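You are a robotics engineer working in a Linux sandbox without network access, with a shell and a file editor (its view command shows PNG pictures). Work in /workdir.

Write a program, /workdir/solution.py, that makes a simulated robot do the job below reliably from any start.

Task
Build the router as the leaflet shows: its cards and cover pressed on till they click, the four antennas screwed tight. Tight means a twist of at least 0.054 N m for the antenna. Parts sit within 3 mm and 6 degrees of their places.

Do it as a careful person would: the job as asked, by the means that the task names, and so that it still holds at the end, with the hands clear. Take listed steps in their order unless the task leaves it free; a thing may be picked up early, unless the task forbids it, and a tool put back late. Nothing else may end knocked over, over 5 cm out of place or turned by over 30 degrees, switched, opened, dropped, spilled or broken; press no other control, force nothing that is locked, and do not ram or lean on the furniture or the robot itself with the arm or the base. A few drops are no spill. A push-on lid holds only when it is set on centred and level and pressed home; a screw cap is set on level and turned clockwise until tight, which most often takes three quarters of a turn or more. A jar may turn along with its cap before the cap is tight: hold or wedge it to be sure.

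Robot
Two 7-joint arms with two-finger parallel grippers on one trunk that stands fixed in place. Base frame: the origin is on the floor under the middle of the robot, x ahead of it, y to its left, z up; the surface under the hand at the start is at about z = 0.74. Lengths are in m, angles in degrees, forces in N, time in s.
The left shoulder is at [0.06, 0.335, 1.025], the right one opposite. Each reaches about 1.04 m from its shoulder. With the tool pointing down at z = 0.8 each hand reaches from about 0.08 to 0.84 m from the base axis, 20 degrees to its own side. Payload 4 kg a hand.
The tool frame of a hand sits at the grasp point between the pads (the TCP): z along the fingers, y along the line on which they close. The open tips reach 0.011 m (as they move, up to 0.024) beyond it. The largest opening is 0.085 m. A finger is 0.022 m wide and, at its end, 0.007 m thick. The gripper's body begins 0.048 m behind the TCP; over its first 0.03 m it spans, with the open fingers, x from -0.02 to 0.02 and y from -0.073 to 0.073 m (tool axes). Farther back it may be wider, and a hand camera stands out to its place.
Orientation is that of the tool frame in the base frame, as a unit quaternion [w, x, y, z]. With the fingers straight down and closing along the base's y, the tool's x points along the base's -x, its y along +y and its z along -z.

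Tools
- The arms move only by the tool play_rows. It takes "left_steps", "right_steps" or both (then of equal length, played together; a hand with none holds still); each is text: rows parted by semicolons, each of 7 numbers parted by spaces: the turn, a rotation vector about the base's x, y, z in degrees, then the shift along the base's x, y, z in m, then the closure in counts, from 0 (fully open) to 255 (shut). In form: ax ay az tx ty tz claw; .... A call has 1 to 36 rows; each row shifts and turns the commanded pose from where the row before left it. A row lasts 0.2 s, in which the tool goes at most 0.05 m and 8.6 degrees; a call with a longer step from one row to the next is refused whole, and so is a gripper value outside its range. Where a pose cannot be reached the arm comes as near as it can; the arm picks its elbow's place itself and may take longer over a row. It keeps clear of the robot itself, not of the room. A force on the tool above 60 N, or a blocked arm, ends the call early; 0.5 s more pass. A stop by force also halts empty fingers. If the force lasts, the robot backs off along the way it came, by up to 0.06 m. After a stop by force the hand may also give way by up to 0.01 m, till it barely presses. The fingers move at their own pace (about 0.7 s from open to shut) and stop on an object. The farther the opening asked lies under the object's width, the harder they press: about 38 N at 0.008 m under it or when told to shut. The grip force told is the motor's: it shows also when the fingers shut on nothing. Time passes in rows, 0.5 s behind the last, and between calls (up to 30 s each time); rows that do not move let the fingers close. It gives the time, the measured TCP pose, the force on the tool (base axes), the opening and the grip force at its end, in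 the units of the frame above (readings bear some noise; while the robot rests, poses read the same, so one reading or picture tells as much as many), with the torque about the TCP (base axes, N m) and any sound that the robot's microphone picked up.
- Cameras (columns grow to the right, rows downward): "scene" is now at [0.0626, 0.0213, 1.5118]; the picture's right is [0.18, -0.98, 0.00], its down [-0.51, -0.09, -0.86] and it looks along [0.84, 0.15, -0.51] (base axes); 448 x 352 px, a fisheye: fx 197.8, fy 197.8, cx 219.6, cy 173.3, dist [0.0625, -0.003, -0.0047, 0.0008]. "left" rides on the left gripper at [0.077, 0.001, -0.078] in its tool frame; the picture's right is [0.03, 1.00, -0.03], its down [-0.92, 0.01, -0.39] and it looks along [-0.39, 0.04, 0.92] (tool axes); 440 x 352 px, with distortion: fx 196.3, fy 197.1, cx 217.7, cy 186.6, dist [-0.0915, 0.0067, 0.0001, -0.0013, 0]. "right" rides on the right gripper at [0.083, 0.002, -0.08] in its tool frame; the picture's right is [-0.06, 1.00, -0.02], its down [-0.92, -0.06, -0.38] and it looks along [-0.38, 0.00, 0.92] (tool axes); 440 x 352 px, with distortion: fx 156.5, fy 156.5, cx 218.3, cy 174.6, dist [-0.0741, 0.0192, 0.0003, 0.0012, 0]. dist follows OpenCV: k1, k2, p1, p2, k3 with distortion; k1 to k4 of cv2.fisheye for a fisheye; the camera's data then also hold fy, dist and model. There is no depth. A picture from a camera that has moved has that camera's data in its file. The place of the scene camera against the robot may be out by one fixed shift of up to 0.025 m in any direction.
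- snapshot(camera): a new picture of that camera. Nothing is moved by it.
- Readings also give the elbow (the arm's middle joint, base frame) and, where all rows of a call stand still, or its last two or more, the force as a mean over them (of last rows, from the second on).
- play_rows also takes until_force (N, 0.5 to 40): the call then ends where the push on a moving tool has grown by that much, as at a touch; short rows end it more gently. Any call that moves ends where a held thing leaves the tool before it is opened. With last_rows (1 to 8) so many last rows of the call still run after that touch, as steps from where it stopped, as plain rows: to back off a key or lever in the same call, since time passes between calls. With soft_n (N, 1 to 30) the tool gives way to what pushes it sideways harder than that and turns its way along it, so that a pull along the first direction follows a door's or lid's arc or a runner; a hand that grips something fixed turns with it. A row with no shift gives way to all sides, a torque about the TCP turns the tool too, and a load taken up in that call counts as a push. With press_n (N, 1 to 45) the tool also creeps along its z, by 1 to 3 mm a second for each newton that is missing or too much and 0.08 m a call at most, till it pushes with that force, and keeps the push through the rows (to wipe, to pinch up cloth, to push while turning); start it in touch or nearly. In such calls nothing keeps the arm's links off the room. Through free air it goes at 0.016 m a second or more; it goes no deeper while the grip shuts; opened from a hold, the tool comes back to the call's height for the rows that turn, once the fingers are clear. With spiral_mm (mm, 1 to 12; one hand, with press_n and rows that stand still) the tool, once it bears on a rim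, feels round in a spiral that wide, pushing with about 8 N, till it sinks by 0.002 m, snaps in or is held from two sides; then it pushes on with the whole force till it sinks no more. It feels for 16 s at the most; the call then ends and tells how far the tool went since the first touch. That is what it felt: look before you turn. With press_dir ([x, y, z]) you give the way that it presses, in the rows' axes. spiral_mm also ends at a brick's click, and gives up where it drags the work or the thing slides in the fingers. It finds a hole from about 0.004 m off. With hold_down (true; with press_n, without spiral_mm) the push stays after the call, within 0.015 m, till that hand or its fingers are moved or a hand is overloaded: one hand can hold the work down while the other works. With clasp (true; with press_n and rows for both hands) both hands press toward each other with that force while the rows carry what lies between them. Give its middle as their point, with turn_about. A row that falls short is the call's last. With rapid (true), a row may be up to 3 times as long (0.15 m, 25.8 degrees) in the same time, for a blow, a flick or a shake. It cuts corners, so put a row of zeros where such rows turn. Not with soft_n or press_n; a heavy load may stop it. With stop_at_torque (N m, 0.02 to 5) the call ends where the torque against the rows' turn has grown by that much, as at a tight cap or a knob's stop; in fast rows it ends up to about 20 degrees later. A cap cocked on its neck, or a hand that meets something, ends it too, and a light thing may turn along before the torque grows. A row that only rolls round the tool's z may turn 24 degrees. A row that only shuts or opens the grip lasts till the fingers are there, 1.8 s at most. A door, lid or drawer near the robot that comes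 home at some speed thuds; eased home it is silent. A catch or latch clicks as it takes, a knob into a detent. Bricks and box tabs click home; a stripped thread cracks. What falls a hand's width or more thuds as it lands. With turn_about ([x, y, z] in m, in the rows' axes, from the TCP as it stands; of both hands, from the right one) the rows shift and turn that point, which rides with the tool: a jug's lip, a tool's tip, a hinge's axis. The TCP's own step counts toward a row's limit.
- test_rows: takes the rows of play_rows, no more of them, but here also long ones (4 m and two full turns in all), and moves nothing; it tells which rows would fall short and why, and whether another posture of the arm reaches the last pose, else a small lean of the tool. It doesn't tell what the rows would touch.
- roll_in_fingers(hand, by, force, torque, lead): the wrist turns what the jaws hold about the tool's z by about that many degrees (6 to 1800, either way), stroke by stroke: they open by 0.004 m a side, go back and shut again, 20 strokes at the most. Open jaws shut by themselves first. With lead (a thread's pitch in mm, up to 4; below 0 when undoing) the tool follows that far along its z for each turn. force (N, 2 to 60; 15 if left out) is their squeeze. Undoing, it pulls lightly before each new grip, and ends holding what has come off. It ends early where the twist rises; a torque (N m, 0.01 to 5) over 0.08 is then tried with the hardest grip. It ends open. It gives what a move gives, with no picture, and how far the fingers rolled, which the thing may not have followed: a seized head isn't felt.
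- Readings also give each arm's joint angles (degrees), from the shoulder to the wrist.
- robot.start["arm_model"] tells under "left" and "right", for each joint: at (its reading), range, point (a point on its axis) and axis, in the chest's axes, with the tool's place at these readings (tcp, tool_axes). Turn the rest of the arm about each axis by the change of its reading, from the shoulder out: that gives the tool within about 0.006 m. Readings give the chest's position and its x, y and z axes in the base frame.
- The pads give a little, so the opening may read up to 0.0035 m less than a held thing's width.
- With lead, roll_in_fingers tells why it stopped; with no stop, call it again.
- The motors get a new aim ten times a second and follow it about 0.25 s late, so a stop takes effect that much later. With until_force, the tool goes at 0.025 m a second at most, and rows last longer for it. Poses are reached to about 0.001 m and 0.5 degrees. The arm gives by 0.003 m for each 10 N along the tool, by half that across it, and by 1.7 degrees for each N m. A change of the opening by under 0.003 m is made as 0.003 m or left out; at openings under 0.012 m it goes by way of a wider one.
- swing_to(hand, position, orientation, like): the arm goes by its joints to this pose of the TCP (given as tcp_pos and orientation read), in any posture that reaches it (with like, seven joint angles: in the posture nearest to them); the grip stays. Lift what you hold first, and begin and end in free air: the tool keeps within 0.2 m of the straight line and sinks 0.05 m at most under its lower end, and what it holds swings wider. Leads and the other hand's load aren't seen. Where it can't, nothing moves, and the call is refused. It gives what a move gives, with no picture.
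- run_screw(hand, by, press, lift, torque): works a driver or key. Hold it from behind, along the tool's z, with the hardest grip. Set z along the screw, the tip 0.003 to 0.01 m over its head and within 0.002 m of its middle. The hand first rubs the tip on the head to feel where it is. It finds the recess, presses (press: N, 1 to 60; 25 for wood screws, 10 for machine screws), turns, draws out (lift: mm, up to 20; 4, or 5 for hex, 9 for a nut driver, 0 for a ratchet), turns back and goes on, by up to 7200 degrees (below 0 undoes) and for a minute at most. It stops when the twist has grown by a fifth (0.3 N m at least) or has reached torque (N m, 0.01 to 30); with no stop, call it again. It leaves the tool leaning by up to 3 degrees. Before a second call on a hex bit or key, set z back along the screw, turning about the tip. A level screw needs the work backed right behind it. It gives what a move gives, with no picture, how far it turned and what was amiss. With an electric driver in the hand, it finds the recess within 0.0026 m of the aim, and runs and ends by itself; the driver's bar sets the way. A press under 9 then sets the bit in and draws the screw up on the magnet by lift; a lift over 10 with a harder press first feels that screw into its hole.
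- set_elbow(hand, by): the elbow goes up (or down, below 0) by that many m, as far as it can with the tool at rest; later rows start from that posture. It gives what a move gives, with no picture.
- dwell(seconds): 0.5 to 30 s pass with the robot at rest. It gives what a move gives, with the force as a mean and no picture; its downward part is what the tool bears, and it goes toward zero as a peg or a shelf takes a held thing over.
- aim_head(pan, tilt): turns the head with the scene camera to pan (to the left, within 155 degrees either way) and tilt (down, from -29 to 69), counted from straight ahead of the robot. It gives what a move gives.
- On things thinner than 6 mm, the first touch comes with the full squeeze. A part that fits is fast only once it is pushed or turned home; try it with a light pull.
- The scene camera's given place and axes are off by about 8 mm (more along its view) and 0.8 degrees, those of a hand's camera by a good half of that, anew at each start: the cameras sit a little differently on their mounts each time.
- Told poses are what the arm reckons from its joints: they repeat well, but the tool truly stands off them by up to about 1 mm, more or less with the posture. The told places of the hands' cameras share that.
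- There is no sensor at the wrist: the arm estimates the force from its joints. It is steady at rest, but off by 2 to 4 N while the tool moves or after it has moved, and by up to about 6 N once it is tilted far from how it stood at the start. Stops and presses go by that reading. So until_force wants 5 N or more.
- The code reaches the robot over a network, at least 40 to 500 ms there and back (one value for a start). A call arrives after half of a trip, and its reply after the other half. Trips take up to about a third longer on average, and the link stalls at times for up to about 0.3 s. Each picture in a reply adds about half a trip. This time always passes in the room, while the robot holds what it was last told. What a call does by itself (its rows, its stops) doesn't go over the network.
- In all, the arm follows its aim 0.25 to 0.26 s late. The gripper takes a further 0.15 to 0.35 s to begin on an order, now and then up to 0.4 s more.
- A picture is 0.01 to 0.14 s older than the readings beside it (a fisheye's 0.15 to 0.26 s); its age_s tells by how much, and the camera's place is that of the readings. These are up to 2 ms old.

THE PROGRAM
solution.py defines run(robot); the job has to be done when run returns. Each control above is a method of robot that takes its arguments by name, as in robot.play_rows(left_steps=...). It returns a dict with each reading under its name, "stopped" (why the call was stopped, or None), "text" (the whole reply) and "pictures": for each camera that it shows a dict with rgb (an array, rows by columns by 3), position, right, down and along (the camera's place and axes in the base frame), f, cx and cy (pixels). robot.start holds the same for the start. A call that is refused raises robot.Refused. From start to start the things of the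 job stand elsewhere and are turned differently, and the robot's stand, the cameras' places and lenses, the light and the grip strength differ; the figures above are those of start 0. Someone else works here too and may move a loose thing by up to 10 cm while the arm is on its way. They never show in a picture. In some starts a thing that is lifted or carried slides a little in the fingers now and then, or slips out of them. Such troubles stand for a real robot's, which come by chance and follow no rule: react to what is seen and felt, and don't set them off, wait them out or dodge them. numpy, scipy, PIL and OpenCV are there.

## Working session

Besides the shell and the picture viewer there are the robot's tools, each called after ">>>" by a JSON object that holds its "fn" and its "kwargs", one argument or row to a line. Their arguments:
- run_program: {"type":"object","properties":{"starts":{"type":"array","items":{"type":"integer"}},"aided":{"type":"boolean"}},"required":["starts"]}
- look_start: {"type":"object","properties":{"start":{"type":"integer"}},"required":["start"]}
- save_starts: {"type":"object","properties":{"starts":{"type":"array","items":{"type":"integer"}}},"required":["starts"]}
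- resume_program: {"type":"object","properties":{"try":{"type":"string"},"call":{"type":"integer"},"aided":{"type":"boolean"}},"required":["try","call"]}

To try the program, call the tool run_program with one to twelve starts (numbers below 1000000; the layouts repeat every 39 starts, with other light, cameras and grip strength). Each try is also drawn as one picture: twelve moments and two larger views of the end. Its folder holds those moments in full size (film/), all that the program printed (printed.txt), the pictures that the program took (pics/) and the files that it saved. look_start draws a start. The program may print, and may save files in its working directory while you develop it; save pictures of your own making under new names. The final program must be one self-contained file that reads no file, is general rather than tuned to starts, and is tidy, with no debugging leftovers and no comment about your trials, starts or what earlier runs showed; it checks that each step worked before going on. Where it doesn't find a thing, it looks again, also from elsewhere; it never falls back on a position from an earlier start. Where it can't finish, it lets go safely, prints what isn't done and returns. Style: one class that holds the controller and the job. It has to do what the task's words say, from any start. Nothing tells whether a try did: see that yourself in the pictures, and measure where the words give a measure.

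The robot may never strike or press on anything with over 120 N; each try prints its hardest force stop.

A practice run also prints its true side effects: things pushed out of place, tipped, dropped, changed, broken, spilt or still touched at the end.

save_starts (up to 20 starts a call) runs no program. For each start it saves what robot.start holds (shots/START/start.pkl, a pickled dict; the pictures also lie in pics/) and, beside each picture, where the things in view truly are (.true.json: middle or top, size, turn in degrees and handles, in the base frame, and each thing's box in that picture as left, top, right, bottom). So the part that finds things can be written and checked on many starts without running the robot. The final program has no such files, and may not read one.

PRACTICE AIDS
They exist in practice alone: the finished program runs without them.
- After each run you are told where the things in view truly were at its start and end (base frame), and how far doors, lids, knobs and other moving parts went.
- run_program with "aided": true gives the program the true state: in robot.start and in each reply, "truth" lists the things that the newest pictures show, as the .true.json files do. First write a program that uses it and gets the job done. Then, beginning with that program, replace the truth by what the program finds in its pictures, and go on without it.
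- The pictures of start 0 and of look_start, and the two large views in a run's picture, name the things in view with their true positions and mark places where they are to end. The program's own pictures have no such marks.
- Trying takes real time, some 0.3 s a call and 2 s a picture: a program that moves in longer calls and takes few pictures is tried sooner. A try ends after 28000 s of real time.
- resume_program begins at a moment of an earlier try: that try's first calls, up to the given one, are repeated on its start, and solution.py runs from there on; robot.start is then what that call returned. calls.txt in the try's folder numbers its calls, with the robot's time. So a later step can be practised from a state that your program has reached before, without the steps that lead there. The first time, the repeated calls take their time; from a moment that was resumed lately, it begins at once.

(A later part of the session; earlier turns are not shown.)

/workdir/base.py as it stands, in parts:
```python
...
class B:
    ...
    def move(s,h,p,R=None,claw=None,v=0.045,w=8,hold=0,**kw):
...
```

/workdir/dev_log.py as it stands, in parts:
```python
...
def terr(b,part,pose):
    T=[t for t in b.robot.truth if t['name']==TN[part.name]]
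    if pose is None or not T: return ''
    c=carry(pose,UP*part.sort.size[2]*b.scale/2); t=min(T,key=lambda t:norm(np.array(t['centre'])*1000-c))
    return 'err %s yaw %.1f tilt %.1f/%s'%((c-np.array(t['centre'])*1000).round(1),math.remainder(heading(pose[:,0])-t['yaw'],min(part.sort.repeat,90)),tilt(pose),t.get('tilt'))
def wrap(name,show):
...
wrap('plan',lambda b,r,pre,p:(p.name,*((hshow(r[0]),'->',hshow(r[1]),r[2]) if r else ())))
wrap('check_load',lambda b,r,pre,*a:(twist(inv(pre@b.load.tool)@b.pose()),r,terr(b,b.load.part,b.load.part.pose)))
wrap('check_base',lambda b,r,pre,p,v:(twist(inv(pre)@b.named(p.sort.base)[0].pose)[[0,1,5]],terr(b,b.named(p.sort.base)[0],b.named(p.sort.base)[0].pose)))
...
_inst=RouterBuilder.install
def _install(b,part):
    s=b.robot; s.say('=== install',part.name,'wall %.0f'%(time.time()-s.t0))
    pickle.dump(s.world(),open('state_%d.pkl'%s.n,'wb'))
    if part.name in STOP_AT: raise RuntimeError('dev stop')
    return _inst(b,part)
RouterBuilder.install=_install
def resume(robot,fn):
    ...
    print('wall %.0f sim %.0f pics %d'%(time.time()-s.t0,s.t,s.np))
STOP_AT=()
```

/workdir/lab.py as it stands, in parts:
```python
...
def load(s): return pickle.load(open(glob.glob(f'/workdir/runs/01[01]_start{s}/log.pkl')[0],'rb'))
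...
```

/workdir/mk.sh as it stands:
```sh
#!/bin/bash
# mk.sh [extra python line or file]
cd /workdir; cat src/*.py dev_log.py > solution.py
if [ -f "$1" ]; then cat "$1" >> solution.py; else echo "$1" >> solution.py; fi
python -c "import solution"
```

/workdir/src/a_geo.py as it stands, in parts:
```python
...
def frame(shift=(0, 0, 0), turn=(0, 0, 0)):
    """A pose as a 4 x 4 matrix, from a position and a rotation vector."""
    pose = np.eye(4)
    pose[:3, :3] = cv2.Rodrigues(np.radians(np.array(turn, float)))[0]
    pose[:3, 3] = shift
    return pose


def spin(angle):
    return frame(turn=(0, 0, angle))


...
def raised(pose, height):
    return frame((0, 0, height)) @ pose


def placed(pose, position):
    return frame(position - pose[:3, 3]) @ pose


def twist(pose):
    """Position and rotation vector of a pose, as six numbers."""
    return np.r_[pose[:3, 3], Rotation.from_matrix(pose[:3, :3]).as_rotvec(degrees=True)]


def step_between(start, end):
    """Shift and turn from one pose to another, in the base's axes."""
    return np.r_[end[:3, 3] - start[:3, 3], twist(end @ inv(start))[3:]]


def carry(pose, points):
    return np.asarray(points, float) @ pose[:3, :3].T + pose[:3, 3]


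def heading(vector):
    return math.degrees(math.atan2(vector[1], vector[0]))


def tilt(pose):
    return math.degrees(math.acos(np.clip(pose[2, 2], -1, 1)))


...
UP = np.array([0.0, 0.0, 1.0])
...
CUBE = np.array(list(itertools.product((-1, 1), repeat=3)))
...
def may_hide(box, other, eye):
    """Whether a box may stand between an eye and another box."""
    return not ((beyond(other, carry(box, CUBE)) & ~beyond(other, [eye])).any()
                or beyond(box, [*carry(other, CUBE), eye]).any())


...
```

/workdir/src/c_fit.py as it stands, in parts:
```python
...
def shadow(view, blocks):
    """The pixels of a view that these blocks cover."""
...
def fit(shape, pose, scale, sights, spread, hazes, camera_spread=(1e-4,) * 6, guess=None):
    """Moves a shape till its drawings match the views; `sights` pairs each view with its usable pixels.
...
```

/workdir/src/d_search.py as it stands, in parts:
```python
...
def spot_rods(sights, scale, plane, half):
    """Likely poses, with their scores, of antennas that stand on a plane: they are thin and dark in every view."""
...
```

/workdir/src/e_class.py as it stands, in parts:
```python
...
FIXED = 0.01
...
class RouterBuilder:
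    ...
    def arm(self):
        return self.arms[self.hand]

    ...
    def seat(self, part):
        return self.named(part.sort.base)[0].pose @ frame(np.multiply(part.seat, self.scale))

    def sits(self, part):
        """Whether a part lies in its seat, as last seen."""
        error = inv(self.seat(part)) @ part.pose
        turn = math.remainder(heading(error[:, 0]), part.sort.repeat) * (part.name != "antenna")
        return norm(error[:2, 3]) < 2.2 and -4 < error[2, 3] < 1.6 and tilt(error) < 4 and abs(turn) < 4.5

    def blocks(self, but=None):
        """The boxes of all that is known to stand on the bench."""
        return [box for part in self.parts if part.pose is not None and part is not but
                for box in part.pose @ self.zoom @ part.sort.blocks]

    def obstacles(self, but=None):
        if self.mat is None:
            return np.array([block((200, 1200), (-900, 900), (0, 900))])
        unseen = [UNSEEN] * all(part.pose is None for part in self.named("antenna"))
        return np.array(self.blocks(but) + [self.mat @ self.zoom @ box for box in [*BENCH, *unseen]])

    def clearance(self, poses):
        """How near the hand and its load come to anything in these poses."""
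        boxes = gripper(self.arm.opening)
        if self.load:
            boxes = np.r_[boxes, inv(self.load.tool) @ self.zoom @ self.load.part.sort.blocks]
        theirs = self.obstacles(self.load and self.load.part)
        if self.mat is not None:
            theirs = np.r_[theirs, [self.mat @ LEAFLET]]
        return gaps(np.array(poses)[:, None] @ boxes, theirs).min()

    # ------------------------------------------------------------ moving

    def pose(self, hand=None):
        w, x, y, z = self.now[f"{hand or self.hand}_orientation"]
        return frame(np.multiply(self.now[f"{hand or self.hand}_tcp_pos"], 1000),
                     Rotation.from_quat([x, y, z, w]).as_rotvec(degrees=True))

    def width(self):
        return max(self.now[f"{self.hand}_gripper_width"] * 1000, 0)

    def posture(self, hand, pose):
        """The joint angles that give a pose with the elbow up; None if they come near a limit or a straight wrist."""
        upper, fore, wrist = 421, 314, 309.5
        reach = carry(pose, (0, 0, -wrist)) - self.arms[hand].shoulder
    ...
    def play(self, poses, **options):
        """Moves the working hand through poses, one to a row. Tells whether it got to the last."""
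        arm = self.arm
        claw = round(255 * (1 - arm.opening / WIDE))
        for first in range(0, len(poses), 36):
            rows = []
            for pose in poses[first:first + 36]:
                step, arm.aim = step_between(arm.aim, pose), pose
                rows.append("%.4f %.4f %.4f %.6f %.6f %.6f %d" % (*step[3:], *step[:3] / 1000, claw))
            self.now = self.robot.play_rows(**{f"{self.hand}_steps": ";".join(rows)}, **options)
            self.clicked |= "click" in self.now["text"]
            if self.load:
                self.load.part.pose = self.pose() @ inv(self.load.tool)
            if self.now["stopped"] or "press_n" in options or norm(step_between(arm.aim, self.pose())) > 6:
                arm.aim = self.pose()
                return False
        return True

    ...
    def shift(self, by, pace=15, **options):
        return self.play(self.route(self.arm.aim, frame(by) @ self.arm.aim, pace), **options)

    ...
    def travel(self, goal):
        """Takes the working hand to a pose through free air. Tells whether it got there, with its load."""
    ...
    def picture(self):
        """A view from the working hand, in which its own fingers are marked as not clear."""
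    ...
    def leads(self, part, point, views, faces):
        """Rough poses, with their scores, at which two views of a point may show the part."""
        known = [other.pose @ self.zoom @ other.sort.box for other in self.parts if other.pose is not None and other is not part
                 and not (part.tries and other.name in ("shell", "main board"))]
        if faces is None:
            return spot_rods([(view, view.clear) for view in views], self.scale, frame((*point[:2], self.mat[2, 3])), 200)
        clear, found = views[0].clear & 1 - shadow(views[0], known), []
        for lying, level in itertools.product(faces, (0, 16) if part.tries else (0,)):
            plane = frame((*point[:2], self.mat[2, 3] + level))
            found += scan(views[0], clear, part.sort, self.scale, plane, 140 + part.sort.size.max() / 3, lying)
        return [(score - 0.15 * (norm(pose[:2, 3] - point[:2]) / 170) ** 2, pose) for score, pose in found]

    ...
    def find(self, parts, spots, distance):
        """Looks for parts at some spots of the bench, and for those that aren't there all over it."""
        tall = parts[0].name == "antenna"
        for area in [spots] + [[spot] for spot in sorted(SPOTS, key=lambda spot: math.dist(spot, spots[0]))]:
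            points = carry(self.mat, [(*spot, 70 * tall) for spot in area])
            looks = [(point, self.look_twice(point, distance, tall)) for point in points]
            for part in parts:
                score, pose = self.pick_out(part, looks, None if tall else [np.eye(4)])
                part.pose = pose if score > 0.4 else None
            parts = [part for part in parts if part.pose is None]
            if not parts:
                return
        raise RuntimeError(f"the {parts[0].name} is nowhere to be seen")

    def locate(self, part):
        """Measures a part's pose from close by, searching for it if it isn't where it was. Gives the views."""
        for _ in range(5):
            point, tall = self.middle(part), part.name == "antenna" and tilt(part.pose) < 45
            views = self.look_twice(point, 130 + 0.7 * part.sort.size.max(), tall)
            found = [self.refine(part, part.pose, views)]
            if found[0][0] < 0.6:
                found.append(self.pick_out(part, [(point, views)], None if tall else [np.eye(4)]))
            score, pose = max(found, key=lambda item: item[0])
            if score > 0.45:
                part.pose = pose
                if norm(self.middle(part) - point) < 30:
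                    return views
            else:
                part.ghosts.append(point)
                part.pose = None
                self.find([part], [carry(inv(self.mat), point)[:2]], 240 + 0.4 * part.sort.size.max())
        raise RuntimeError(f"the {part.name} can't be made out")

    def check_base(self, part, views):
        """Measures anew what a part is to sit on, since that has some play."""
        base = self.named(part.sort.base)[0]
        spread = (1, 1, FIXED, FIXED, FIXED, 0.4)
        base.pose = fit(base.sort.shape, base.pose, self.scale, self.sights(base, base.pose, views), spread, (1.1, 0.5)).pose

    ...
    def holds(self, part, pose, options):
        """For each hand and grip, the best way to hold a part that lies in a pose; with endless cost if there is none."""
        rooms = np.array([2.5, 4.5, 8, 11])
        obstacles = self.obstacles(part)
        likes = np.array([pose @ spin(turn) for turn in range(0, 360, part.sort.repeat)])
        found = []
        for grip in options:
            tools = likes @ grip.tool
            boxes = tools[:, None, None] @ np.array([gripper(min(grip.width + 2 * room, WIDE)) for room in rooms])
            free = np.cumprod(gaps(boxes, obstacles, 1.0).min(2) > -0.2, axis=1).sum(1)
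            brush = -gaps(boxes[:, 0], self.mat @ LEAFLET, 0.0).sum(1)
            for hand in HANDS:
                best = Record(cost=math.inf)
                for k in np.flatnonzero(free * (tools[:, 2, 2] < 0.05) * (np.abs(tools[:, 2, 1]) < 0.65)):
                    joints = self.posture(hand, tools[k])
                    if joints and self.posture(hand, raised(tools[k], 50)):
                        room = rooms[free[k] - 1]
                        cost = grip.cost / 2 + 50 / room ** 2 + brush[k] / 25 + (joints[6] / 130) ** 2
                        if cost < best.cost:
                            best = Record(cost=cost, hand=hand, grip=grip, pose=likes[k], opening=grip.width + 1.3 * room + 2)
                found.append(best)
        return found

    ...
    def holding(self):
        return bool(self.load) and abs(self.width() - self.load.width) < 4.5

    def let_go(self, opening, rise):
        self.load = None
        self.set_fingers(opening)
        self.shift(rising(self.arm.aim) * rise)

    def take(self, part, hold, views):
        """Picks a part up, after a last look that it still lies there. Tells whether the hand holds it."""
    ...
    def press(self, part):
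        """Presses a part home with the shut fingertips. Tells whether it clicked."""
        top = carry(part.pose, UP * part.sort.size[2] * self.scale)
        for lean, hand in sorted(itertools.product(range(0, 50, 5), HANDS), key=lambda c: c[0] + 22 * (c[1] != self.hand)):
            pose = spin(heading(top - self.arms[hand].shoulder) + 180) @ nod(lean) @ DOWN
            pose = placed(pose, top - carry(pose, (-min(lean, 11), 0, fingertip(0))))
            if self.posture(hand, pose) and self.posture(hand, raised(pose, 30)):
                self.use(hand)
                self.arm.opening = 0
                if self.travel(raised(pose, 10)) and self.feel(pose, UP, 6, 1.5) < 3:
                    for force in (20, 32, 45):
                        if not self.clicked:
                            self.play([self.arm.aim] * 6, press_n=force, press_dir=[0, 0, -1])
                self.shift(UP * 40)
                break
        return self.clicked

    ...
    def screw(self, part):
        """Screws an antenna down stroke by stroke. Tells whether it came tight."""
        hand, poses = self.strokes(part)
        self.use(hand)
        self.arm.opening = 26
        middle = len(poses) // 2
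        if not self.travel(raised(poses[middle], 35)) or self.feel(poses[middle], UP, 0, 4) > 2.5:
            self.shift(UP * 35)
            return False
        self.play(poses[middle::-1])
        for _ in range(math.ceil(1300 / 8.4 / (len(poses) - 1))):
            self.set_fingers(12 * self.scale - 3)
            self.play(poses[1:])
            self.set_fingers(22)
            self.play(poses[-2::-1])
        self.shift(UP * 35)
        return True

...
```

```bash
cd /workdir && cat > ed.py <<'E'
import re,sys
def sub(old,new,fn='src/e_class.py',n=1):
    s=open(fn).read(); assert s.count(old)==n,(s.count(old),old[:60]); open(fn,'w').write(s.replace(old,new))
def meth(new,fn='src/e_class.py',after=None):
    """replace (or add after) each method/function in text"""
    s=open(fn).read(); new=new.strip('\n'); ind=re.match(' *',new).group()
    for part in re.split(r'\n\n+(?=%sdef )'%ind,new):
        name=re.match(r' *def (\w+)',part).group(1)
        def find(name): return re.search(r'^%sdef %s\(.*?(?=\n\n+%s\S|\n\n\n|\n*\Z)'%(ind,name,ind),s,re.S|re.M)
        m=find(name)
        if m: s=s[:m.start()]+part+s[m.end():]
        else: m=find(after); s=s[:m.end()]+('\n\n' if ind else '\n\n\n')+part+s[m.end():]
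        after=name
    open(fn,'w').write(s)
def drop(name,fn='src/e_class.py',ind='    '):
    s=open(fn).read(); m=re.search(r'\n\n+%sdef %s\(.*?(?=\n\n+%s\S|\n\n\n|\n*\Z)'%(ind,name,ind),s,re.S); open(fn,'w').write(s[:m.start()]+s[m.end():])
E
cat > e1.py <<'E'
from ed import *
sub('''self.clicked |= "click" in self.now["text"]''','''self.clicked |= any(sound in str(self.now.get("heard")) for sound in ("snap", "click"))''')
meth('''
    def sits(self, part):
        """Whether a part lies in its seat, as last seen. What is yet to be pressed or screwed stands a little proud."""
        sort = part.sort
        error = inv(self.seat(part)) @ part.pose
        turn = math.remainder(heading(error[:, 0]), sort.repeat) * (part.name != "antenna")
        proud = carry(error @ self.zoom @ sort.box, CUBE[::2])[:, 2].max() - 2 * (sort.clicks or part.name == "antenna")
        return norm(error[:2, 3]) < 2.5 and -5 < proud < 0.65 * sort.depth and tilt(error) < 5 and abs(turn) < 4.5

    def others(self, part):
        """The things that may hide a part: all that are known, but for those that it was put on."""
        return [other for other in self.parts if other.pose is not None and other is not part
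                and not (part.tries and other.name in ("shell", "main board"))]

    def line_up(self, target, way):
        """Comes in to a pose from the side of `way`, and again with a better aim while the arm's friction leaves it off."""
        aim = target
        for _ in range(4):
            self.play([frame(way * height) @ aim for height in (9, 9, 6, 3, 1, 0)])
            error = step_between(self.pose(), target)
            if not 0.3 < norm(np.cross(error[:3], way)) < 4:
                return
            aim = placed(frame(turn=error[3:] * 0.7) @ aim, aim[:3, 3] + error[:3] * 0.9)

    def feel(self, goal, way, past, pace=1.0):
        """Goes on to `past` beyond a goal unless something is touched. Gives how far short of the goal it ends."""
        short = (self.pose() - goal)[:3, 3] @ way
        while True:
            through = self.shift(-way * (short + past), pace, until_force=6)
            before, short = short, (self.pose() - goal)[:3, 3] @ way
            if through or short < 1.5 or before - short < 0.7:
                return short

    def sights(self, part, pose, views):
        """Pairs each view with the pixels in which nothing known can hide the part."""
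        whole = pose @ self.zoom @ part.sort.box
        boxes = [box for other in self.others(part) for box in other.pose @ self.zoom @ other.sort.blocks]
        return [(view, view.clear & 1 - shadow(view, [box for box in boxes if may_hide(box, whole, view.camera[:3, 3])]))
                for view in views]

    def check_load(self, view):
        """Measures how the part sits in the fingers now."""
        part = self.load.part
        sights = self.sights(part, part.pose, [view])
        part.pose = fit(part.sort.shape, part.pose, self.scale, sights, (1, 1, FIXED, FIXED, FIXED, 0.3), (1.1, 0.5)).pose
        self.load.tool = inv(part.pose) @ self.pose()

    def put(self, part, hold, seating):
        """Carries the load to its place and lowers it there, feeling for the seat if it comes down on the rim."""
        depth = part.sort.depth * self.scale * seating
        likeness_turn = inv(self.seat(part)) @ hold.pose
        if self.holding() and self.travel(raised(hold.pose @ self.load.tool, depth + 12)):
            view = self.picture()
            self.check_load(view)
            if seating:
                self.check_base(part, [view])
            goal = (self.seat(part) @ likeness_turn if seating else hold.pose) @ self.load.tool
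            self.line_up(raised(goal, depth + 2.5), UP)
            if self.feel(goal, UP, 5) > 0.4 * depth + 0.4 + 0.7 * part.sort.clicks and seating:
                self.play([self.arm.aim] * 3, press_n=8, spiral_mm=3, press_dir=[0, 0, -1])
        if self.holding():
            self.let_go(min(hold.opening, hold.grip.width + 9), part.sort.size[2] - part.sort.lows[0] + 20)
        else:
            self.load = None
            part.pose = frame((*part.pose[:2, 3], self.mat[2, 3])) @ spin(heading(part.pose[:, 0]))

    def install(self, part):
        """Brings a part to its seat and fastens it, going by where it is seen to be before each move."""
        self.clicked = False
        for _ in range(10):
            views = self.locate(part)
            if norm((self.seat(part) - part.pose)[:2, 3]) < 30:
                self.check_base(part, views)
            if self.sits(part):
                part.done = self.screw(part) if part.name == "antenna" else not part.sort.clicks or self.press(part)
                if part.done:
                    return
                views = self.locate(part)
            plan = self.plan(part)
            if plan is None:
                raise RuntimeError(f"there is no way to take hold of the {part.name}")
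            if self.take(part, plan[0], views):
                part.tries += 1
                self.put(part, *plan[1:])
        raise RuntimeError(f"the {part.name} won't go into its place")
''')
sub('''        known = [other.pose @ self.zoom @ other.sort.box for other in self.parts if other.pose is not None and other is not part
                 and not (part.tries and other.name in ("shell", "main board"))]
        if faces is None:
            return spot_rods([(view, view.clear) for view in views], self.scale, frame((*point[:2], self.mat[2, 3])), 200)
''','''        if faces is None:
            return spot_rods([(view, view.clear) for view in views], self.scale, frame((*point[:2], self.mat[2, 3])), 200)
        known = [other.pose @ self.zoom @ other.sort.box for other in self.others(part)]
''')
sub("+ (joints[6] / 130) ** 2","+ (joints[6] / 130) ** 2 + 0.3 * (hand != self.hand)")
sub("for force in (20, 32, 45):","for force in (26, 32, 38, 45):")
sub("part.pose = pose if score > 0.4 else None","part.pose = pose if score > 0.36 else None")
sub("            if score > 0.45:\n                part.pose = pose\n","            if score > 0.4:\n                part.pose = pose\n")
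sub("            self.play(poses[1:])\n","            self.play(poses[1:], stop_at_torque=0.1)\n")
sub("            self.play(poses[-2::-1])\n","            self.play(poses[np.argmin([norm(step_between(pose, self.pose())) for pose in poses])::-1])\n")
E
python e1.py && python - <<'E'
from ed import *
sub("wrap('check_load',lambda b,r,pre,*a:(twist(inv(pre@b.load.tool)@b.pose()),r,terr(b,b.load.part,b.load.part.pose)))","wrap('check_load',lambda b,r,pre,*a:(twist(inv(pre@b.load.tool)@b.pose()),r,'pre',terr(b,b.load.part,pre),'post',terr(b,b.load.part,b.load.part.pose)))",'dev_log.py')
sub("    return _inst(b,part)\n","""    if not GO_ON: return _inst(b,part)
    try: _inst(b,part)
    except Exception:
        print(part.name,'FAILED',traceback.format_exc()[-300:]); part.done=True
        if b.load: b.let_go(60,40)
""",'dev_log.py')
sub("STOP_AT=()","STOP_AT=(); GO_ON=False",'dev_log.py')
E
./mk.sh "GO_ON=True"; grep -n "def " src/e_class.py | wc -l
```

```text
56
```

>>> {"fn": "run_program", "kwargs": {
  "starts": [0,1,3,5,8,14],
  "aided": true
}}

```text
start 0: the program ran to its end; ended at 293 s after 156 calls; force stops 0; side effects: none; picture: runs/014_start0/film.png
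truly, at the start (base frame, m): main board middle [0.517, -0.246, 0.76], turned -96.0 degrees; copper heat sink middle [0.763, -0.149, 0.755], turned 64.0 degrees; small heat sink middle [0.669, -0.172, 0.754], turned -71.0 degrees; small heat sink middle [0.619, -0.167, 0.754], turned -113.0 degrees; cooling fan middle [0.624, -0.293, 0.753], turned 164.0 degrees; backup battery middle [0.569, -0.395, 0.748], turned -179.0 degrees; light guide middle [0.819, -0.201, 0.749], turned -74.0 degrees; blue radio card middle [0.784, -0.302, 0.751], turned 2.0 degrees; red radio card middle [0.806, -0.372, 0.744], turned -63.0 degrees; yellow radio card middle [0.714, -0.321, 0.751], turned 145.0 degrees; router cover middle [0.602, 0.322, 0.761], turned -95.0 degrees; antenna middle [0.759, 0.402, 0.812], turned -69.0 degrees; antenna middle [0.759, 0.273, 0.812], turned -144.0 degrees; antenna middle [0.75, 0.23, 0.812], turned -93.0 degrees; teal router board middle [0.653, 0.05, 0.75], turned -93.0 degrees; router shell middle [0.69, 0.049, 0.759], turned -93.0 degrees
truly, at the end (base frame, m): main board middle [0.517, -0.246, 0.76], turned -96.0 degrees; copper heat sink middle [0.763, -0.149, 0.755], turned 64.0 degrees; small heat sink middle [0.706, -0.137, 0.754], turned -69.0 degrees; small heat sink middle [0.619, -0.167, 0.754], turned -113.0 degrees; cooling fan middle [0.624, -0.293, 0.753], turned 164.0 degrees; backup battery middle [0.569, -0.395, 0.748], turned -179.0 degrees; light guide middle [0.819, -0.201, 0.749], turned -74.0 degrees; blue radio card middle [0.784, -0.302, 0.751], turned 2.0 degrees; yellow radio card middle [0.714, -0.321, 0.751], turned 145.0 degrees; router cover middle [0.602, 0.322, 0.761], turned -95.0 degrees; antenna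 middle [0.759, 0.402, 0.812], turned -69.0 degrees; antenna middle [0.739, 0.36, 0.812], turned 148.0 degrees; antenna middle [0.759, 0.273, 0.812], turned -144.0 degrees; antenna middle [0.75, 0.23, 0.812], turned -93.0 degrees
 way, (rise, rise - 5, rise - 7, rise - 9))
    ~~~~~~~~~~~~^^^^^^^^^^^^^^^^^^^^^^^^^^^^^^^^^^^^^^^^^^^^^^^^^
  File "solution.py", line 1232, in g
    r=f(b,*a,**k)
TypeError: RouterBuilder.line_up() takes 3 positional arguments but 4 were given

battery FAILED lution.py", line 1060, in take
    self.line_up(goal, way, (rise, rise - 5, rise - 7, rise - 9))
    ~~~~~~~~~~~~^^^^^^^^^^^^^^^^^^^^^^^^^^^^^^^^^^^^^^^^^^^^^^^^^
  File "solution.py", line 1232, in g
    r=f(b,*a,**k)
TypeError: RouterBuilder.line_up() takes 3 positional arguments but 4 were given

fan FAILED lution.py", line 1060, in take
    self.line_up(goal, way, (rise, rise - 5, rise - 7, rise - 9))
    ~~~~~~~~~~~~^^^^^^^^^^^^^^^^^^^^^^^^^^^^^^^^^^^^^^^^^^^^^^^^^
  File "solution.py", line 1232, in g
    r=f(b,*a,**k)
TypeError: RouterBuilder.line_up() takes 3 positional arguments but 4 were given

cover FAILED lution.py", line 1060, in take
    self.line_up(goal, way, (rise, rise - 5, rise - 7, rise - 9))
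    ~~~~~~~~~~~~^^^^^^^^^^^^^^^^^^^^^^^^^^^^^^^^^^^^^^^^^^^^^^^^^
  File "solution.py", line 1232, in g
    r=f(b,*a,**k)
TypeError: RouterBuilder.line_up() takes 3 positional arguments but 4 were given

antenna FAILED lution.py", line 1060, in take
    self.line_up(goal, way, (rise, rise - 5, rise - 7, rise - 9))
    ~~~~~~~~~~~~^^^^^^^^^^^^^^^^^^^^^^^^^^^^^^^^^^^^^^^^^^^^^^^^^
  File "solution.py", line 1232, in g
    r=f(b,*a,**k)
TypeError: RouterBuilder.line_up() takes 3 positional arguments but 4 were given

antenna FAILED lution.py", line 1060, in take
    self.line_up(goal, way, (rise, rise - 5, rise - 7, rise - 9))
    ~~~~~~~~~~~~^^^^^^^^^^^^^^^^^^^^^^^^^^^^^^^^^^^^^^^^^^^^^^^^^
  File "solution.py", line 1232, in g
    r=f(b,*a,**k)
TypeError: RouterBuilder.line_up() takes 3 positional arguments but 4 were given

antenna FAILED lution.py", line 1060, in take
    self.line_up(goal, way, (rise, rise - 5, rise - 7, rise - 9))
    ~~~~~~~~~~~~^^^^^^^^^^^^^^^^^^^^^^^^^^^^^^^^^^^^^^^^^^^^^^^^^
  File "solution.py", line 1232, in g
    r=f(b,*a,**k)
TypeError: RouterBuilder.line_up() takes 3 positional arguments but 4 were given

antenna FAILED lution.py", line 1060, in take
    self.line_up(goal, way, (rise, rise - 5, rise - 7, rise - 9))
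    ~~~~~~~~~~~~^^^^^^^^^^^^^^^^^^^^^^^^^^^^^^^^^^^^^^^^^^^^^^^^^
  File "solution.py", line 1232, in g
    r=f(b,*a,**k)
TypeError: RouterBuilder.line_up() takes 3 positional arguments but 4 were given

The router is built.
wall 383 sim 292 pics 74

start 1: the program ran to its end; ended at 315 s after 161 calls; force stops 0; side effects: none; picture: runs/014_start1/film.png
truly, at the start (base frame, m): main board middle [0.42, -0.16, 0.767], turned -91.0 degrees; copper heat sink middle [0.632, -0.158, 0.765], turned 168.0 degrees; small heat sink middle [0.546, -0.275, 0.764], turned 12.0 degrees; small heat sink middle [0.484, -0.334, 0.764], turned 128.0 degrees; cooling fan middle [0.729, -0.296, 0.762], turned -4.0 degrees; backup battery middle [0.63, -0.315, 0.766], turned -132.0 degrees; light guide middle [0.711, -0.206, 0.766], turned 56.0 degrees; blue radio card middle [0.553, -0.166, 0.761], turned -131.0 degrees; red radio card middle [0.422, -0.321, 0.761], turned 125.0 degrees; yellow radio card middle [0.575, -0.338, 0.761], turned -99.0 degrees; router cover middle [0.49, 0.328, 0.772], turned -90.0 degrees; antenna middle [0.635, 0.414, 0.825], turned -68.0 degrees; antenna middle [0.626, 0.356, 0.825], turned -47.0 degrees; antenna middle [0.636, 0.289, 0.825], turned 46.0 degrees; antenna middle [0.656, 0.243, 0.825], turned -88.0 degrees; router shell middle [0.608, 0.044, 0.769], turned -88.0 degrees
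truly, at the end (base frame, m): main board middle [0.42, -0.16, 0.767], turned -91.0 degrees; copper heat sink middle [0.632, -0.158, 0.765], turned 168.0 degrees; small heat sink middle [0.546, -0.275, 0.764], turned 12.0 degrees; small heat sink middle [0.484, -0.334, 0.764], turned 128.0 degrees; cooling fan middle [0.729, -0.296, 0.762], turned -4.0 degrees; backup battery middle [0.63, -0.315, 0.766], turned -132.0 degrees; light guide middle [0.711, -0.206, 0.766], turned 56.0 degrees; blue radio card middle [0.553, -0.166, 0.761], turned -131.0 degrees; red radio card middle [0.422, -0.321, 0.761], turned 125.0 degrees; yellow radio card middle [0.575, -0.338, 0.761], turned -99.0 degrees; router cover middle [0.49, 0.328, 0.772], turned -90.0 degrees; antenna middle [0.635, 0.414, 0.825], turned -68.0 degrees; antenna middle [0.626, 0.356, 0.825], turned -47.0 degrees; antenna middle [0.636, 0.289, 0.825], turned 46.0 degrees; antenna middle [0.656, 0.243, 0.825], turned -88.0 degrees
 way, (rise, rise - 5, rise - 7, rise - 9))
    ~~~~~~~~~~~~^^^^^^^^^^^^^^^^^^^^^^^^^^^^^^^^^^^^^^^^^^^^^^^^^
  File "solution.py", line 1232, in g
    r=f(b,*a,**k)
TypeError: RouterBuilder.line_up() takes 3 positional arguments but 4 were given

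battery FAILED lution.py", line 1060, in take
    self.line_up(goal, way, (rise, rise - 5, rise - 7, rise - 9))
    ~~~~~~~~~~~~^^^^^^^^^^^^^^^^^^^^^^^^^^^^^^^^^^^^^^^^^^^^^^^^^
  File "solution.py", line 1232, in g
    r=f(b,*a,**k)
TypeError: RouterBuilder.line_up() takes 3 positional arguments but 4 were given

fan FAILED lution.py", line 1060, in take
    self.line_up(goal, way, (rise, rise - 5, rise - 7, rise - 9))
    ~~~~~~~~~~~~^^^^^^^^^^^^^^^^^^^^^^^^^^^^^^^^^^^^^^^^^^^^^^^^^
  File "solution.py", line 1232, in g
    r=f(b,*a,**k)
TypeError: RouterBuilder.line_up() takes 3 positional arguments but 4 were given

cover FAILED lution.py", line 1060, in take
    self.line_up(goal, way, (rise, rise - 5, rise - 7, rise - 9))
    ~~~~~~~~~~~~^^^^^^^^^^^^^^^^^^^^^^^^^^^^^^^^^^^^^^^^^^^^^^^^^
  File "solution.py", line 1232, in g
    r=f(b,*a,**k)
TypeError: RouterBuilder.line_up() takes 3 positional arguments but 4 were given

antenna FAILED lution.py", line 1060, in take
    self.line_up(goal, way, (rise, rise - 5, rise - 7, rise - 9))
    ~~~~~~~~~~~~^^^^^^^^^^^^^^^^^^^^^^^^^^^^^^^^^^^^^^^^^^^^^^^^^
  File "solution.py", line 1232, in g
    r=f(b,*a,**k)
TypeError: RouterBuilder.line_up() takes 3 positional arguments but 4 were given

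antenna FAILED lution.py", line 1060, in take
    self.line_up(goal, way, (rise, rise - 5, rise - 7, rise - 9))
    ~~~~~~~~~~~~^^^^^^^^^^^^^^^^^^^^^^^^^^^^^^^^^^^^^^^^^^^^^^^^^
  File "solution.py", line 1232, in g
    r=f(b,*a,**k)
TypeError: RouterBuilder.line_up() takes 3 positional arguments but 4 were given

antenna FAILED lution.py", line 1060, in take
    self.line_up(goal, way, (rise, rise - 5, rise - 7, rise - 9))
    ~~~~~~~~~~~~^^^^^^^^^^^^^^^^^^^^^^^^^^^^^^^^^^^^^^^^^^^^^^^^^
  File "solution.py", line 1232, in g
    r=f(b,*a,**k)
TypeError: RouterBuilder.line_up() takes 3 positional arguments but 4 were given

antenna FAILED lution.py", line 1060, in take
    self.line_up(goal, way, (rise, rise - 5, rise - 7, rise - 9))
    ~~~~~~~~~~~~^^^^^^^^^^^^^^^^^^^^^^^^^^^^^^^^^^^^^^^^^^^^^^^^^
  File "solution.py", line 1232, in g
    r=f(b,*a,**k)
TypeError: RouterBuilder.line_up() takes 3 positional arguments but 4 were given

The router is built.
wall 417 sim 315 pics 74

start 3: the program ran to its end; ended at 444 s after 231 calls; force stops 0; side effects: none; picture: runs/014_start3/film.png
truly, at the start (base frame, m): main board middle [0.43, -0.366, 0.76], turned 92.0 degrees; copper heat sink middle [0.625, -0.321, 0.758], turned -165.0 degrees; small heat sink middle [0.724, -0.426, 0.757], turned -61.0 degrees; small heat sink middle [0.55, -0.418, 0.757], turned -171.0 degrees; cooling fan middle [0.594, -0.365, 0.755], turned 145.0 degrees; backup battery middle [0.752, -0.353, 0.757], turned 17.0 degrees; light guide middle [0.736, -0.298, 0.759], turned 70.0 degrees; blue radio card middle [0.587, -0.283, 0.754], turned -60.0 degrees; red radio card middle [0.41, -0.131, 0.754], turned -52.0 degrees; yellow radio card middle [0.393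, -0.071, 0.75], turned 15.0 degrees; router cover middle [0.49, 0.269, 0.764], turned -90.0 degrees; antenna middle [0.667, 0.355, 0.817], turned 176.0 degrees; antenna middle [0.623, 0.299, 0.817], turned 62.0 degrees; antenna middle [0.643, 0.275, 0.817], turned -163.0 degrees; antenna middle [0.652, 0.187, 0.817], turned -88.0 degrees; teal router board middle [0.568, -0.008, 0.752], turned -88.0 degrees
truly, at the end (base frame, m): main board middle [0.43, -0.366, 0.76], turned 92.0 degrees; copper heat sink middle [0.625, -0.321, 0.758], turned -165.0 degrees; small heat sink middle [0.55, -0.418, 0.757], turned -171.0 degrees; cooling fan middle [0.594, -0.365, 0.755], turned 145.0 degrees; backup battery middle [0.752, -0.353, 0.757], turned 17.0 degrees; light guide middle [0.736, -0.298, 0.759], turned 70.0 degrees; blue radio card middle [0.587, -0.283, 0.754], turned -60.0 degrees; red radio card middle [0.41, -0.131, 0.754], turned -52.0 degrees; yellow radio card middle [0.393, -0.071, 0.75], turned 15.0 degrees; router cover middle [0.49, 0.269, 0.764], turned -90.0 degrees; antenna middle [0.667, 0.355, 0.817], turned 176.0 degrees; antenna middle [0.623, 0.299, 0.817], turned 62.0 degrees; antenna middle [0.643, 0.275, 0.817], turned -163.0 degrees; antenna middle [0.652, 0.187, 0.817], turned -88.0 degrees
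way, (rise, rise - 5, rise - 7, rise - 9))
    ~~~~~~~~~~~~^^^^^^^^^^^^^^^^^^^^^^^^^^^^^^^^^^^^^^^^^^^^^^^^^
  File "solution.py", line 1232, in g
    r=f(b,*a,**k)
TypeError: RouterBuilder.line_up() takes 3 positional arguments but 4 were given

battery FAILED lution.py", line 1060, in take
    self.line_up(goal, way, (rise, rise - 5, rise - 7, rise - 9))
    ~~~~~~~~~~~~^^^^^^^^^^^^^^^^^^^^^^^^^^^^^^^^^^^^^^^^^^^^^^^^^
  File "solution.py", line 1232, in g
    r=f(b,*a,**k)
TypeError: RouterBuilder.line_up() takes 3 positional arguments but 4 were given

fan FAILED lution.py", line 1060, in take
    self.line_up(goal, way, (rise, rise - 5, rise - 7, rise - 9))
    ~~~~~~~~~~~~^^^^^^^^^^^^^^^^^^^^^^^^^^^^^^^^^^^^^^^^^^^^^^^^^
  File "solution.py", line 1232, in g
    r=f(b,*a,**k)
TypeError: RouterBuilder.line_up() takes 3 positional arguments but 4 were given

cover FAILED lution.py", line 1060, in take
    self.line_up(goal, way, (rise, rise - 5, rise - 7, rise - 9))
    ~~~~~~~~~~~~^^^^^^^^^^^^^^^^^^^^^^^^^^^^^^^^^^^^^^^^^^^^^^^^^
  File "solution.py", line 1232, in g
    r=f(b,*a,**k)
TypeError: RouterBuilder.line_up() takes 3 positional arguments but 4 were given

antenna FAILED lution.py", line 1060, in take
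    self.line_up(goal, way, (rise, rise - 5, rise - 7, rise - 9))
    ~~~~~~~~~~~~^^^^^^^^^^^^^^^^^^^^^^^^^^^^^^^^^^^^^^^^^^^^^^^^^
  File "solution.py", line 1232, in g
    r=f(b,*a,**k)
TypeError: RouterBuilder.line_up() takes 3 positional arguments but 4 were given

antenna FAILED lution.py", line 1060, in take
    self.line_up(goal, way, (rise, rise - 5, rise - 7, rise - 9))
    ~~~~~~~~~~~~^^^^^^^^^^^^^^^^^^^^^^^^^^^^^^^^^^^^^^^^^^^^^^^^^
  File "solution.py", line 1232, in g
    r=f(b,*a,**k)
TypeError: RouterBuilder.line_up() takes 3 positional arguments but 4 were given

antenna FAILED lution.py", line 1060, in take
    self.line_up(goal, way, (rise, rise - 5, rise - 7, rise - 9))
    ~~~~~~~~~~~~^^^^^^^^^^^^^^^^^^^^^^^^^^^^^^^^^^^^^^^^^^^^^^^^^
  File "solution.py", line 1232, in g
    r=f(b,*a,**k)
TypeError: RouterBuilder.line_up() takes 3 positional arguments but 4 were given

antenna FAILED lution.py", line 1060, in take
    self.line_up(goal, way, (rise, rise - 5, rise - 7, rise - 9))
    ~~~~~~~~~~~~^^^^^^^^^^^^^^^^^^^^^^^^^^^^^^^^^^^^^^^^^^^^^^^^^
  File "solution.py", line 1232, in g
    r=f(b,*a,**k)
TypeError: RouterBuilder.line_up() takes 3 positional arguments but 4 were given

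The router is built.
wall 535 sim 444 pics 108

start 5: the program ran to its end; ended at 354 s after 179 calls; force stops 0; side effects: none; picture: runs/014_start5/film.png
truly, at the start (base frame, m): main board middle [0.416, -0.317, 0.768], turned 87.0 degrees; copper heat sink middle [0.61, -0.104, 0.765], turned -53.0 degrees; small heat sink middle [0.501, -0.342, 0.764], turned -146.0 degrees; small heat sink middle [0.679, -0.119, 0.764], turned 79.0 degrees; cooling fan middle [0.638, -0.258, 0.762], turned 21.0 degrees; backup battery middle [0.697, -0.304, 0.766], turned 86.0 degrees; light guide middle [0.677, -0.169, 0.766], turned 81.0 degrees; blue radio card middle [0.607, -0.186, 0.761], turned 66.0 degrees; red radio card middle [0.701, -0.199, 0.761], turned 88.0 degrees; yellow radio card middle [0.55, -0.316, 0.761], turned 160.0 degrees; router cover middle [0.43, 0.322, 0.771], turned -86.0 degrees; antenna middle [0.563, 0.439, 0.822], turned -54.0 degrees; antenna middle [0.579, 0.399, 0.822], turned -26.0 degrees; antenna middle [0.569, 0.29, 0.822], turned -103.0 degrees; antenna middle [0.593, 0.254, 0.822], turned -84.0 degrees; teal router board middle [0.524, 0.059, 0.76], turned -84.0 degrees
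truly, at the end (base frame, m): main board middle [0.416, -0.317, 0.768], turned 87.0 degrees; copper heat sink middle [0.61, -0.104, 0.765], turned -53.0 degrees; small heat sink middle [0.524, -0.252, 0.764], turned -153.0 degrees; cooling fan middle [0.638, -0.258, 0.762], turned 21.0 degrees; backup battery middle [0.697, -0.304, 0.766], turned 86.0 degrees; light guide middle [0.677, -0.169, 0.766], turned 81.0 degrees; blue radio card middle [0.607, -0.186, 0.761], turned 66.0 degrees; yellow radio card middle [0.55, -0.316, 0.761], turned 160.0 degrees; router cover middle [0.43, 0.322, 0.771], turned -86.0 degrees; antenna middle [0.563, 0.439, 0.822], turned -54.0 degrees; antenna middle [0.579, 0.399, 0.822], turned -26.0 degrees; antenna middle [0.569, 0.29, 0.822], turned -103.0 degrees; antenna middle [0.593, 0.254, 0.822], turned -84.0 degrees
 way, (rise, rise - 5, rise - 7, rise - 9))
    ~~~~~~~~~~~~^^^^^^^^^^^^^^^^^^^^^^^^^^^^^^^^^^^^^^^^^^^^^^^^^
  File "solution.py", line 1232, in g
    r=f(b,*a,**k)
TypeError: RouterBuilder.line_up() takes 3 positional arguments but 4 were given

battery FAILED lution.py", line 1060, in take
    self.line_up(goal, way, (rise, rise - 5, rise - 7, rise - 9))
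    ~~~~~~~~~~~~^^^^^^^^^^^^^^^^^^^^^^^^^^^^^^^^^^^^^^^^^^^^^^^^^
  File "solution.py", line 1232, in g
    r=f(b,*a,**k)
TypeError: RouterBuilder.line_up() takes 3 positional arguments but 4 were given

fan FAILED lution.py", line 1060, in take
    self.line_up(goal, way, (rise, rise - 5, rise - 7, rise - 9))
    ~~~~~~~~~~~~^^^^^^^^^^^^^^^^^^^^^^^^^^^^^^^^^^^^^^^^^^^^^^^^^
  File "solution.py", line 1232, in g
    r=f(b,*a,**k)
TypeError: RouterBuilder.line_up() takes 3 positional arguments but 4 were given

cover FAILED lution.py", line 1060, in take
    self.line_up(goal, way, (rise, rise - 5, rise - 7, rise - 9))
    ~~~~~~~~~~~~^^^^^^^^^^^^^^^^^^^^^^^^^^^^^^^^^^^^^^^^^^^^^^^^^
  File "solution.py", line 1232, in g
    r=f(b,*a,**k)
TypeError: RouterBuilder.line_up() takes 3 positional arguments but 4 were given

antenna FAILED lution.py", line 1060, in take
    self.line_up(goal, way, (rise, rise - 5, rise - 7, rise - 9))
    ~~~~~~~~~~~~^^^^^^^^^^^^^^^^^^^^^^^^^^^^^^^^^^^^^^^^^^^^^^^^^
  File "solution.py", line 1232, in g
    r=f(b,*a,**k)
TypeError: RouterBuilder.line_up() takes 3 positional arguments but 4 were given

antenna FAILED lution.py", line 1060, in take
    self.line_up(goal, way, (rise, rise - 5, rise - 7, rise - 9))
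    ~~~~~~~~~~~~^^^^^^^^^^^^^^^^^^^^^^^^^^^^^^^^^^^^^^^^^^^^^^^^^
  File "solution.py", line 1232, in g
    r=f(b,*a,**k)
TypeError: RouterBuilder.line_up() takes 3 positional arguments but 4 were given

antenna FAILED lution.py", line 1060, in take
    self.line_up(goal, way, (rise, rise - 5, rise - 7, rise - 9))
    ~~~~~~~~~~~~^^^^^^^^^^^^^^^^^^^^^^^^^^^^^^^^^^^^^^^^^^^^^^^^^
  File "solution.py", line 1232, in g
    r=f(b,*a,**k)
TypeError: RouterBuilder.line_up() takes 3 positional arguments but 4 were given

antenna FAILED lution.py", line 1060, in take
    self.line_up(goal, way, (rise, rise - 5, rise - 7, rise - 9))
    ~~~~~~~~~~~~^^^^^^^^^^^^^^^^^^^^^^^^^^^^^^^^^^^^^^^^^^^^^^^^^
  File "solution.py", line 1232, in g
    r=f(b,*a,**k)
TypeError: RouterBuilder.line_up() takes 3 positional arguments but 4 were given

The router is built.
wall 463 sim 354 pics 81

start 8: the program ran to its end; ended at 299 s after 159 calls; force stops 0; side effects: none; picture: runs/014_start8/film.png
truly, at the start (base frame, m): main board middle [0.566, -0.426, 0.764], turned 153.0 degrees; copper heat sink middle [0.714, -0.179, 0.765], turned 25.0 degrees; small heat sink middle [0.785, -0.302, 0.764], turned -160.0 degrees; small heat sink middle [0.851, -0.229, 0.756], turned -92.0 degrees; cooling fan middle [0.646, -0.367, 0.762], turned 171.0 degrees; backup battery middle [0.723, -0.266, 0.766], turned -64.0 degrees; light guide middle [0.558, -0.268, 0.766], turned 69.0 degrees; blue radio card middle [0.894, -0.278, 0.753], turned 163.0 degrees; red radio card middle [0.552, -0.211, 0.761], turned 16.0 degrees; yellow radio card middle [0.665, -0.3, 0.761], turned -18.0 degrees; router cover middle [0.549, 0.26, 0.772], turned -88.0 degrees; antenna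 middle [0.707, 0.346, 0.823], turned -29.0 degrees; antenna middle [0.687, 0.281, 0.823], turned -129.0 degrees; antenna middle [0.682, 0.254, 0.823], turned -169.0 degrees; antenna middle [0.711, 0.185, 0.823], turned -86.0 degrees; teal router board middle [0.634, -0.01, 0.76], turned -86.0 degrees
truly, at the end (base frame, m): main board middle [0.566, -0.426, 0.764], turned 153.0 degrees; copper heat sink middle [0.714, -0.179, 0.765], turned 25.0 degrees; cooling fan middle [0.646, -0.367, 0.762], turned 171.0 degrees; backup battery middle [0.764, -0.216, 0.766], turned -62.0 degrees; light guide middle [0.558, -0.268, 0.766], turned 69.0 degrees; red radio card middle [0.552, -0.211, 0.761], turned 16.0 degrees; yellow radio card middle [0.665, -0.3, 0.761], turned -18.0 degrees; router cover middle [0.549, 0.26, 0.772], turned -88.0 degrees; antenna middle [0.707, 0.346, 0.823], turned -29.0 degrees; antenna middle [0.687, 0.281, 0.823], turned -129.0 degrees; antenna middle [0.682, 0.254, 0.823], turned -169.0 degrees; antenna middle [0.711, 0.185, 0.823], turned -86.0 degrees
 way, (rise, rise - 5, rise - 7, rise - 9))
    ~~~~~~~~~~~~^^^^^^^^^^^^^^^^^^^^^^^^^^^^^^^^^^^^^^^^^^^^^^^^^
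  File "solution.py", line 1232, in g
    r=f(b,*a,**k)
TypeError: RouterBuilder.line_up() takes 3 positional arguments but 4 were given

battery FAILED lution.py", line 1060, in take
    self.line_up(goal, way, (rise, rise - 5, rise - 7, rise - 9))
    ~~~~~~~~~~~~^^^^^^^^^^^^^^^^^^^^^^^^^^^^^^^^^^^^^^^^^^^^^^^^^
  File "solution.py", line 1232, in g
    r=f(b,*a,**k)
TypeError: RouterBuilder.line_up() takes 3 positional arguments but 4 were given

fan FAILED lution.py", line 1060, in take
    self.line_up(goal, way, (rise, rise - 5, rise - 7, rise - 9))
    ~~~~~~~~~~~~^^^^^^^^^^^^^^^^^^^^^^^^^^^^^^^^^^^^^^^^^^^^^^^^^
  File "solution.py", line 1232, in g
    r=f(b,*a,**k)
TypeError: RouterBuilder.line_up() takes 3 positional arguments but 4 were given

cover FAILED lution.py", line 1060, in take
    self.line_up(goal, way, (rise, rise - 5, rise - 7, rise - 9))
    ~~~~~~~~~~~~^^^^^^^^^^^^^^^^^^^^^^^^^^^^^^^^^^^^^^^^^^^^^^^^^
  File "solution.py", line 1232, in g
    r=f(b,*a,**k)
TypeError: RouterBuilder.line_up() takes 3 positional arguments but 4 were given

antenna FAILED lution.py", line 1060, in take
    self.line_up(goal, way, (rise, rise - 5, rise - 7, rise - 9))
    ~~~~~~~~~~~~^^^^^^^^^^^^^^^^^^^^^^^^^^^^^^^^^^^^^^^^^^^^^^^^^
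  File "solution.py", line 1232, in g
    r=f(b,*a,**k)
TypeError: RouterBuilder.line_up() takes 3 positional arguments but 4 were given

antenna FAILED lution.py", line 1060, in take
    self.line_up(goal, way, (rise, rise - 5, rise - 7, rise - 9))
    ~~~~~~~~~~~~^^^^^^^^^^^^^^^^^^^^^^^^^^^^^^^^^^^^^^^^^^^^^^^^^
  File "solution.py", line 1232, in g
    r=f(b,*a,**k)
TypeError: RouterBuilder.line_up() takes 3 positional arguments but 4 were given

antenna FAILED lution.py", line 1060, in take
    self.line_up(goal, way, (rise, rise - 5, rise - 7, rise - 9))
    ~~~~~~~~~~~~^^^^^^^^^^^^^^^^^^^^^^^^^^^^^^^^^^^^^^^^^^^^^^^^^
  File "solution.py", line 1232, in g
    r=f(b,*a,**k)
TypeError: RouterBuilder.line_up() takes 3 positional arguments but 4 were given

antenna FAILED lution.py", line 1060, in take
    self.line_up(goal, way, (rise, rise - 5, rise - 7, rise - 9))
    ~~~~~~~~~~~~^^^^^^^^^^^^^^^^^^^^^^^^^^^^^^^^^^^^^^^^^^^^^^^^^
  File "solution.py", line 1232, in g
    r=f(b,*a,**k)
TypeError: RouterBuilder.line_up() takes 3 positional arguments but 4 were given

The router is built.
wall 376 sim 298 pics 76

start 14: the program ran to its end; ended at 293 s after 156 calls; force stops 0; side effects: none; picture: runs/014_start14/film.png
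truly, at the start (base frame, m): main board middle [0.573, -0.175, 0.769], turned 79.0 degrees; copper heat sink middle [0.744, -0.066, 0.764], turned 47.0 degrees; small heat sink middle [0.769, -0.211, 0.762], turned -145.0 degrees; small heat sink middle [0.875, -0.28, 0.755], turned -39.0 degrees; cooling fan middle [0.716, -0.269, 0.761], turned -89.0 degrees; backup battery middle [0.777, -0.266, 0.764], turned 92.0 degrees; light guide middle [0.688, -0.228, 0.765], turned -21.0 degrees; blue radio card middle [0.504, 0.047, 0.757], turned -60.0 degrees; red radio card middle [0.684, -0.068, 0.759], turned 27.0 degrees; yellow radio card middle [0.746, -0.166, 0.759], turned 65.0 degrees; router cover middle [0.594, 0.382, 0.77], turned -89.0 degrees; antenna middle [0.731, 0.385, 0.822], turned -168.0 degrees; antenna middle [0.755, 0.304, 0.822], turned -87.0 degrees; teal router board middle [0.675, 0.111, 0.758], turned -87.0 degrees; router shell middle [0.713, 0.113, 0.768], turned -87.0 degrees
truly, at the end (base frame, m): main board middle [0.573, -0.175, 0.769], turned 79.0 degrees; copper heat sink middle [0.744, -0.066, 0.764], turned 47.0 degrees; backup battery middle [0.777, -0.266, 0.764], turned 92.0 degrees; blue radio card middle [0.504, 0.047, 0.757], turned -60.0 degrees; red radio card middle [0.684, -0.068, 0.759], turned 27.0 degrees; router cover middle [0.594, 0.382, 0.77], turned -89.0 degrees; antenna middle [0.759, 0.466, 0.822], turned 10.0 degrees; antenna middle [0.734, 0.433, 0.822], turned -170.0 degrees; antenna middle [0.731, 0.385, 0.822], turned -168.0 degrees; antenna middle [0.755, 0.304, 0.822], turned -87.0 degrees
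 way, (rise, rise - 5, rise - 7, rise - 9))
    ~~~~~~~~~~~~^^^^^^^^^^^^^^^^^^^^^^^^^^^^^^^^^^^^^^^^^^^^^^^^^
  File "solution.py", line 1232, in g
    r=f(b,*a,**k)
TypeError: RouterBuilder.line_up() takes 3 positional arguments but 4 were given

battery FAILED lution.py", line 1060, in take
    self.line_up(goal, way, (rise, rise - 5, rise - 7, rise - 9))
    ~~~~~~~~~~~~^^^^^^^^^^^^^^^^^^^^^^^^^^^^^^^^^^^^^^^^^^^^^^^^^
  File "solution.py", line 1232, in g
    r=f(b,*a,**k)
TypeError: RouterBuilder.line_up() takes 3 positional arguments but 4 were given

fan FAILED lution.py", line 1060, in take
    self.line_up(goal, way, (rise, rise - 5, rise - 7, rise - 9))
    ~~~~~~~~~~~~^^^^^^^^^^^^^^^^^^^^^^^^^^^^^^^^^^^^^^^^^^^^^^^^^
  File "solution.py", line 1232, in g
    r=f(b,*a,**k)
TypeError: RouterBuilder.line_up() takes 3 positional arguments but 4 were given

cover FAILED lution.py", line 1060, in take
    self.line_up(goal, way, (rise, rise - 5, rise - 7, rise - 9))
    ~~~~~~~~~~~~^^^^^^^^^^^^^^^^^^^^^^^^^^^^^^^^^^^^^^^^^^^^^^^^^
  File "solution.py", line 1232, in g
    r=f(b,*a,**k)
TypeError: RouterBuilder.line_up() takes 3 positional arguments but 4 were given

antenna FAILED lution.py", line 1060, in take
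    self.line_up(goal, way, (rise, rise - 5, rise - 7, rise - 9))
    ~~~~~~~~~~~~^^^^^^^^^^^^^^^^^^^^^^^^^^^^^^^^^^^^^^^^^^^^^^^^^
  File "solution.py", line 1232, in g
    r=f(b,*a,**k)
TypeError: RouterBuilder.line_up() takes 3 positional arguments but 4 were given

antenna FAILED lution.py", line 1060, in take
    self.line_up(goal, way, (rise, rise - 5, rise - 7, rise - 9))
    ~~~~~~~~~~~~^^^^^^^^^^^^^^^^^^^^^^^^^^^^^^^^^^^^^^^^^^^^^^^^^
  File "solution.py", line 1232, in g
    r=f(b,*a,**k)
TypeError: RouterBuilder.line_up() takes 3 positional arguments but 4 were given

antenna FAILED lution.py", line 1060, in take
    self.line_up(goal, way, (rise, rise - 5, rise - 7, rise - 9))
    ~~~~~~~~~~~~^^^^^^^^^^^^^^^^^^^^^^^^^^^^^^^^^^^^^^^^^^^^^^^^^
  File "solution.py", line 1232, in g
    r=f(b,*a,**k)
TypeError: RouterBuilder.line_up() takes 3 positional arguments but 4 were given

antenna FAILED lution.py", line 1060, in take
    self.line_up(goal, way, (rise, rise - 5, rise - 7, rise - 9))
    ~~~~~~~~~~~~^^^^^^^^^^^^^^^^^^^^^^^^^^^^^^^^^^^^^^^^^^^^^^^^^
  File "solution.py", line 1232, in g
    r=f(b,*a,**k)
TypeError: RouterBuilder.line_up() takes 3 positional arguments but 4 were given

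The router is built.
wall 365 sim 292 pics 73
```

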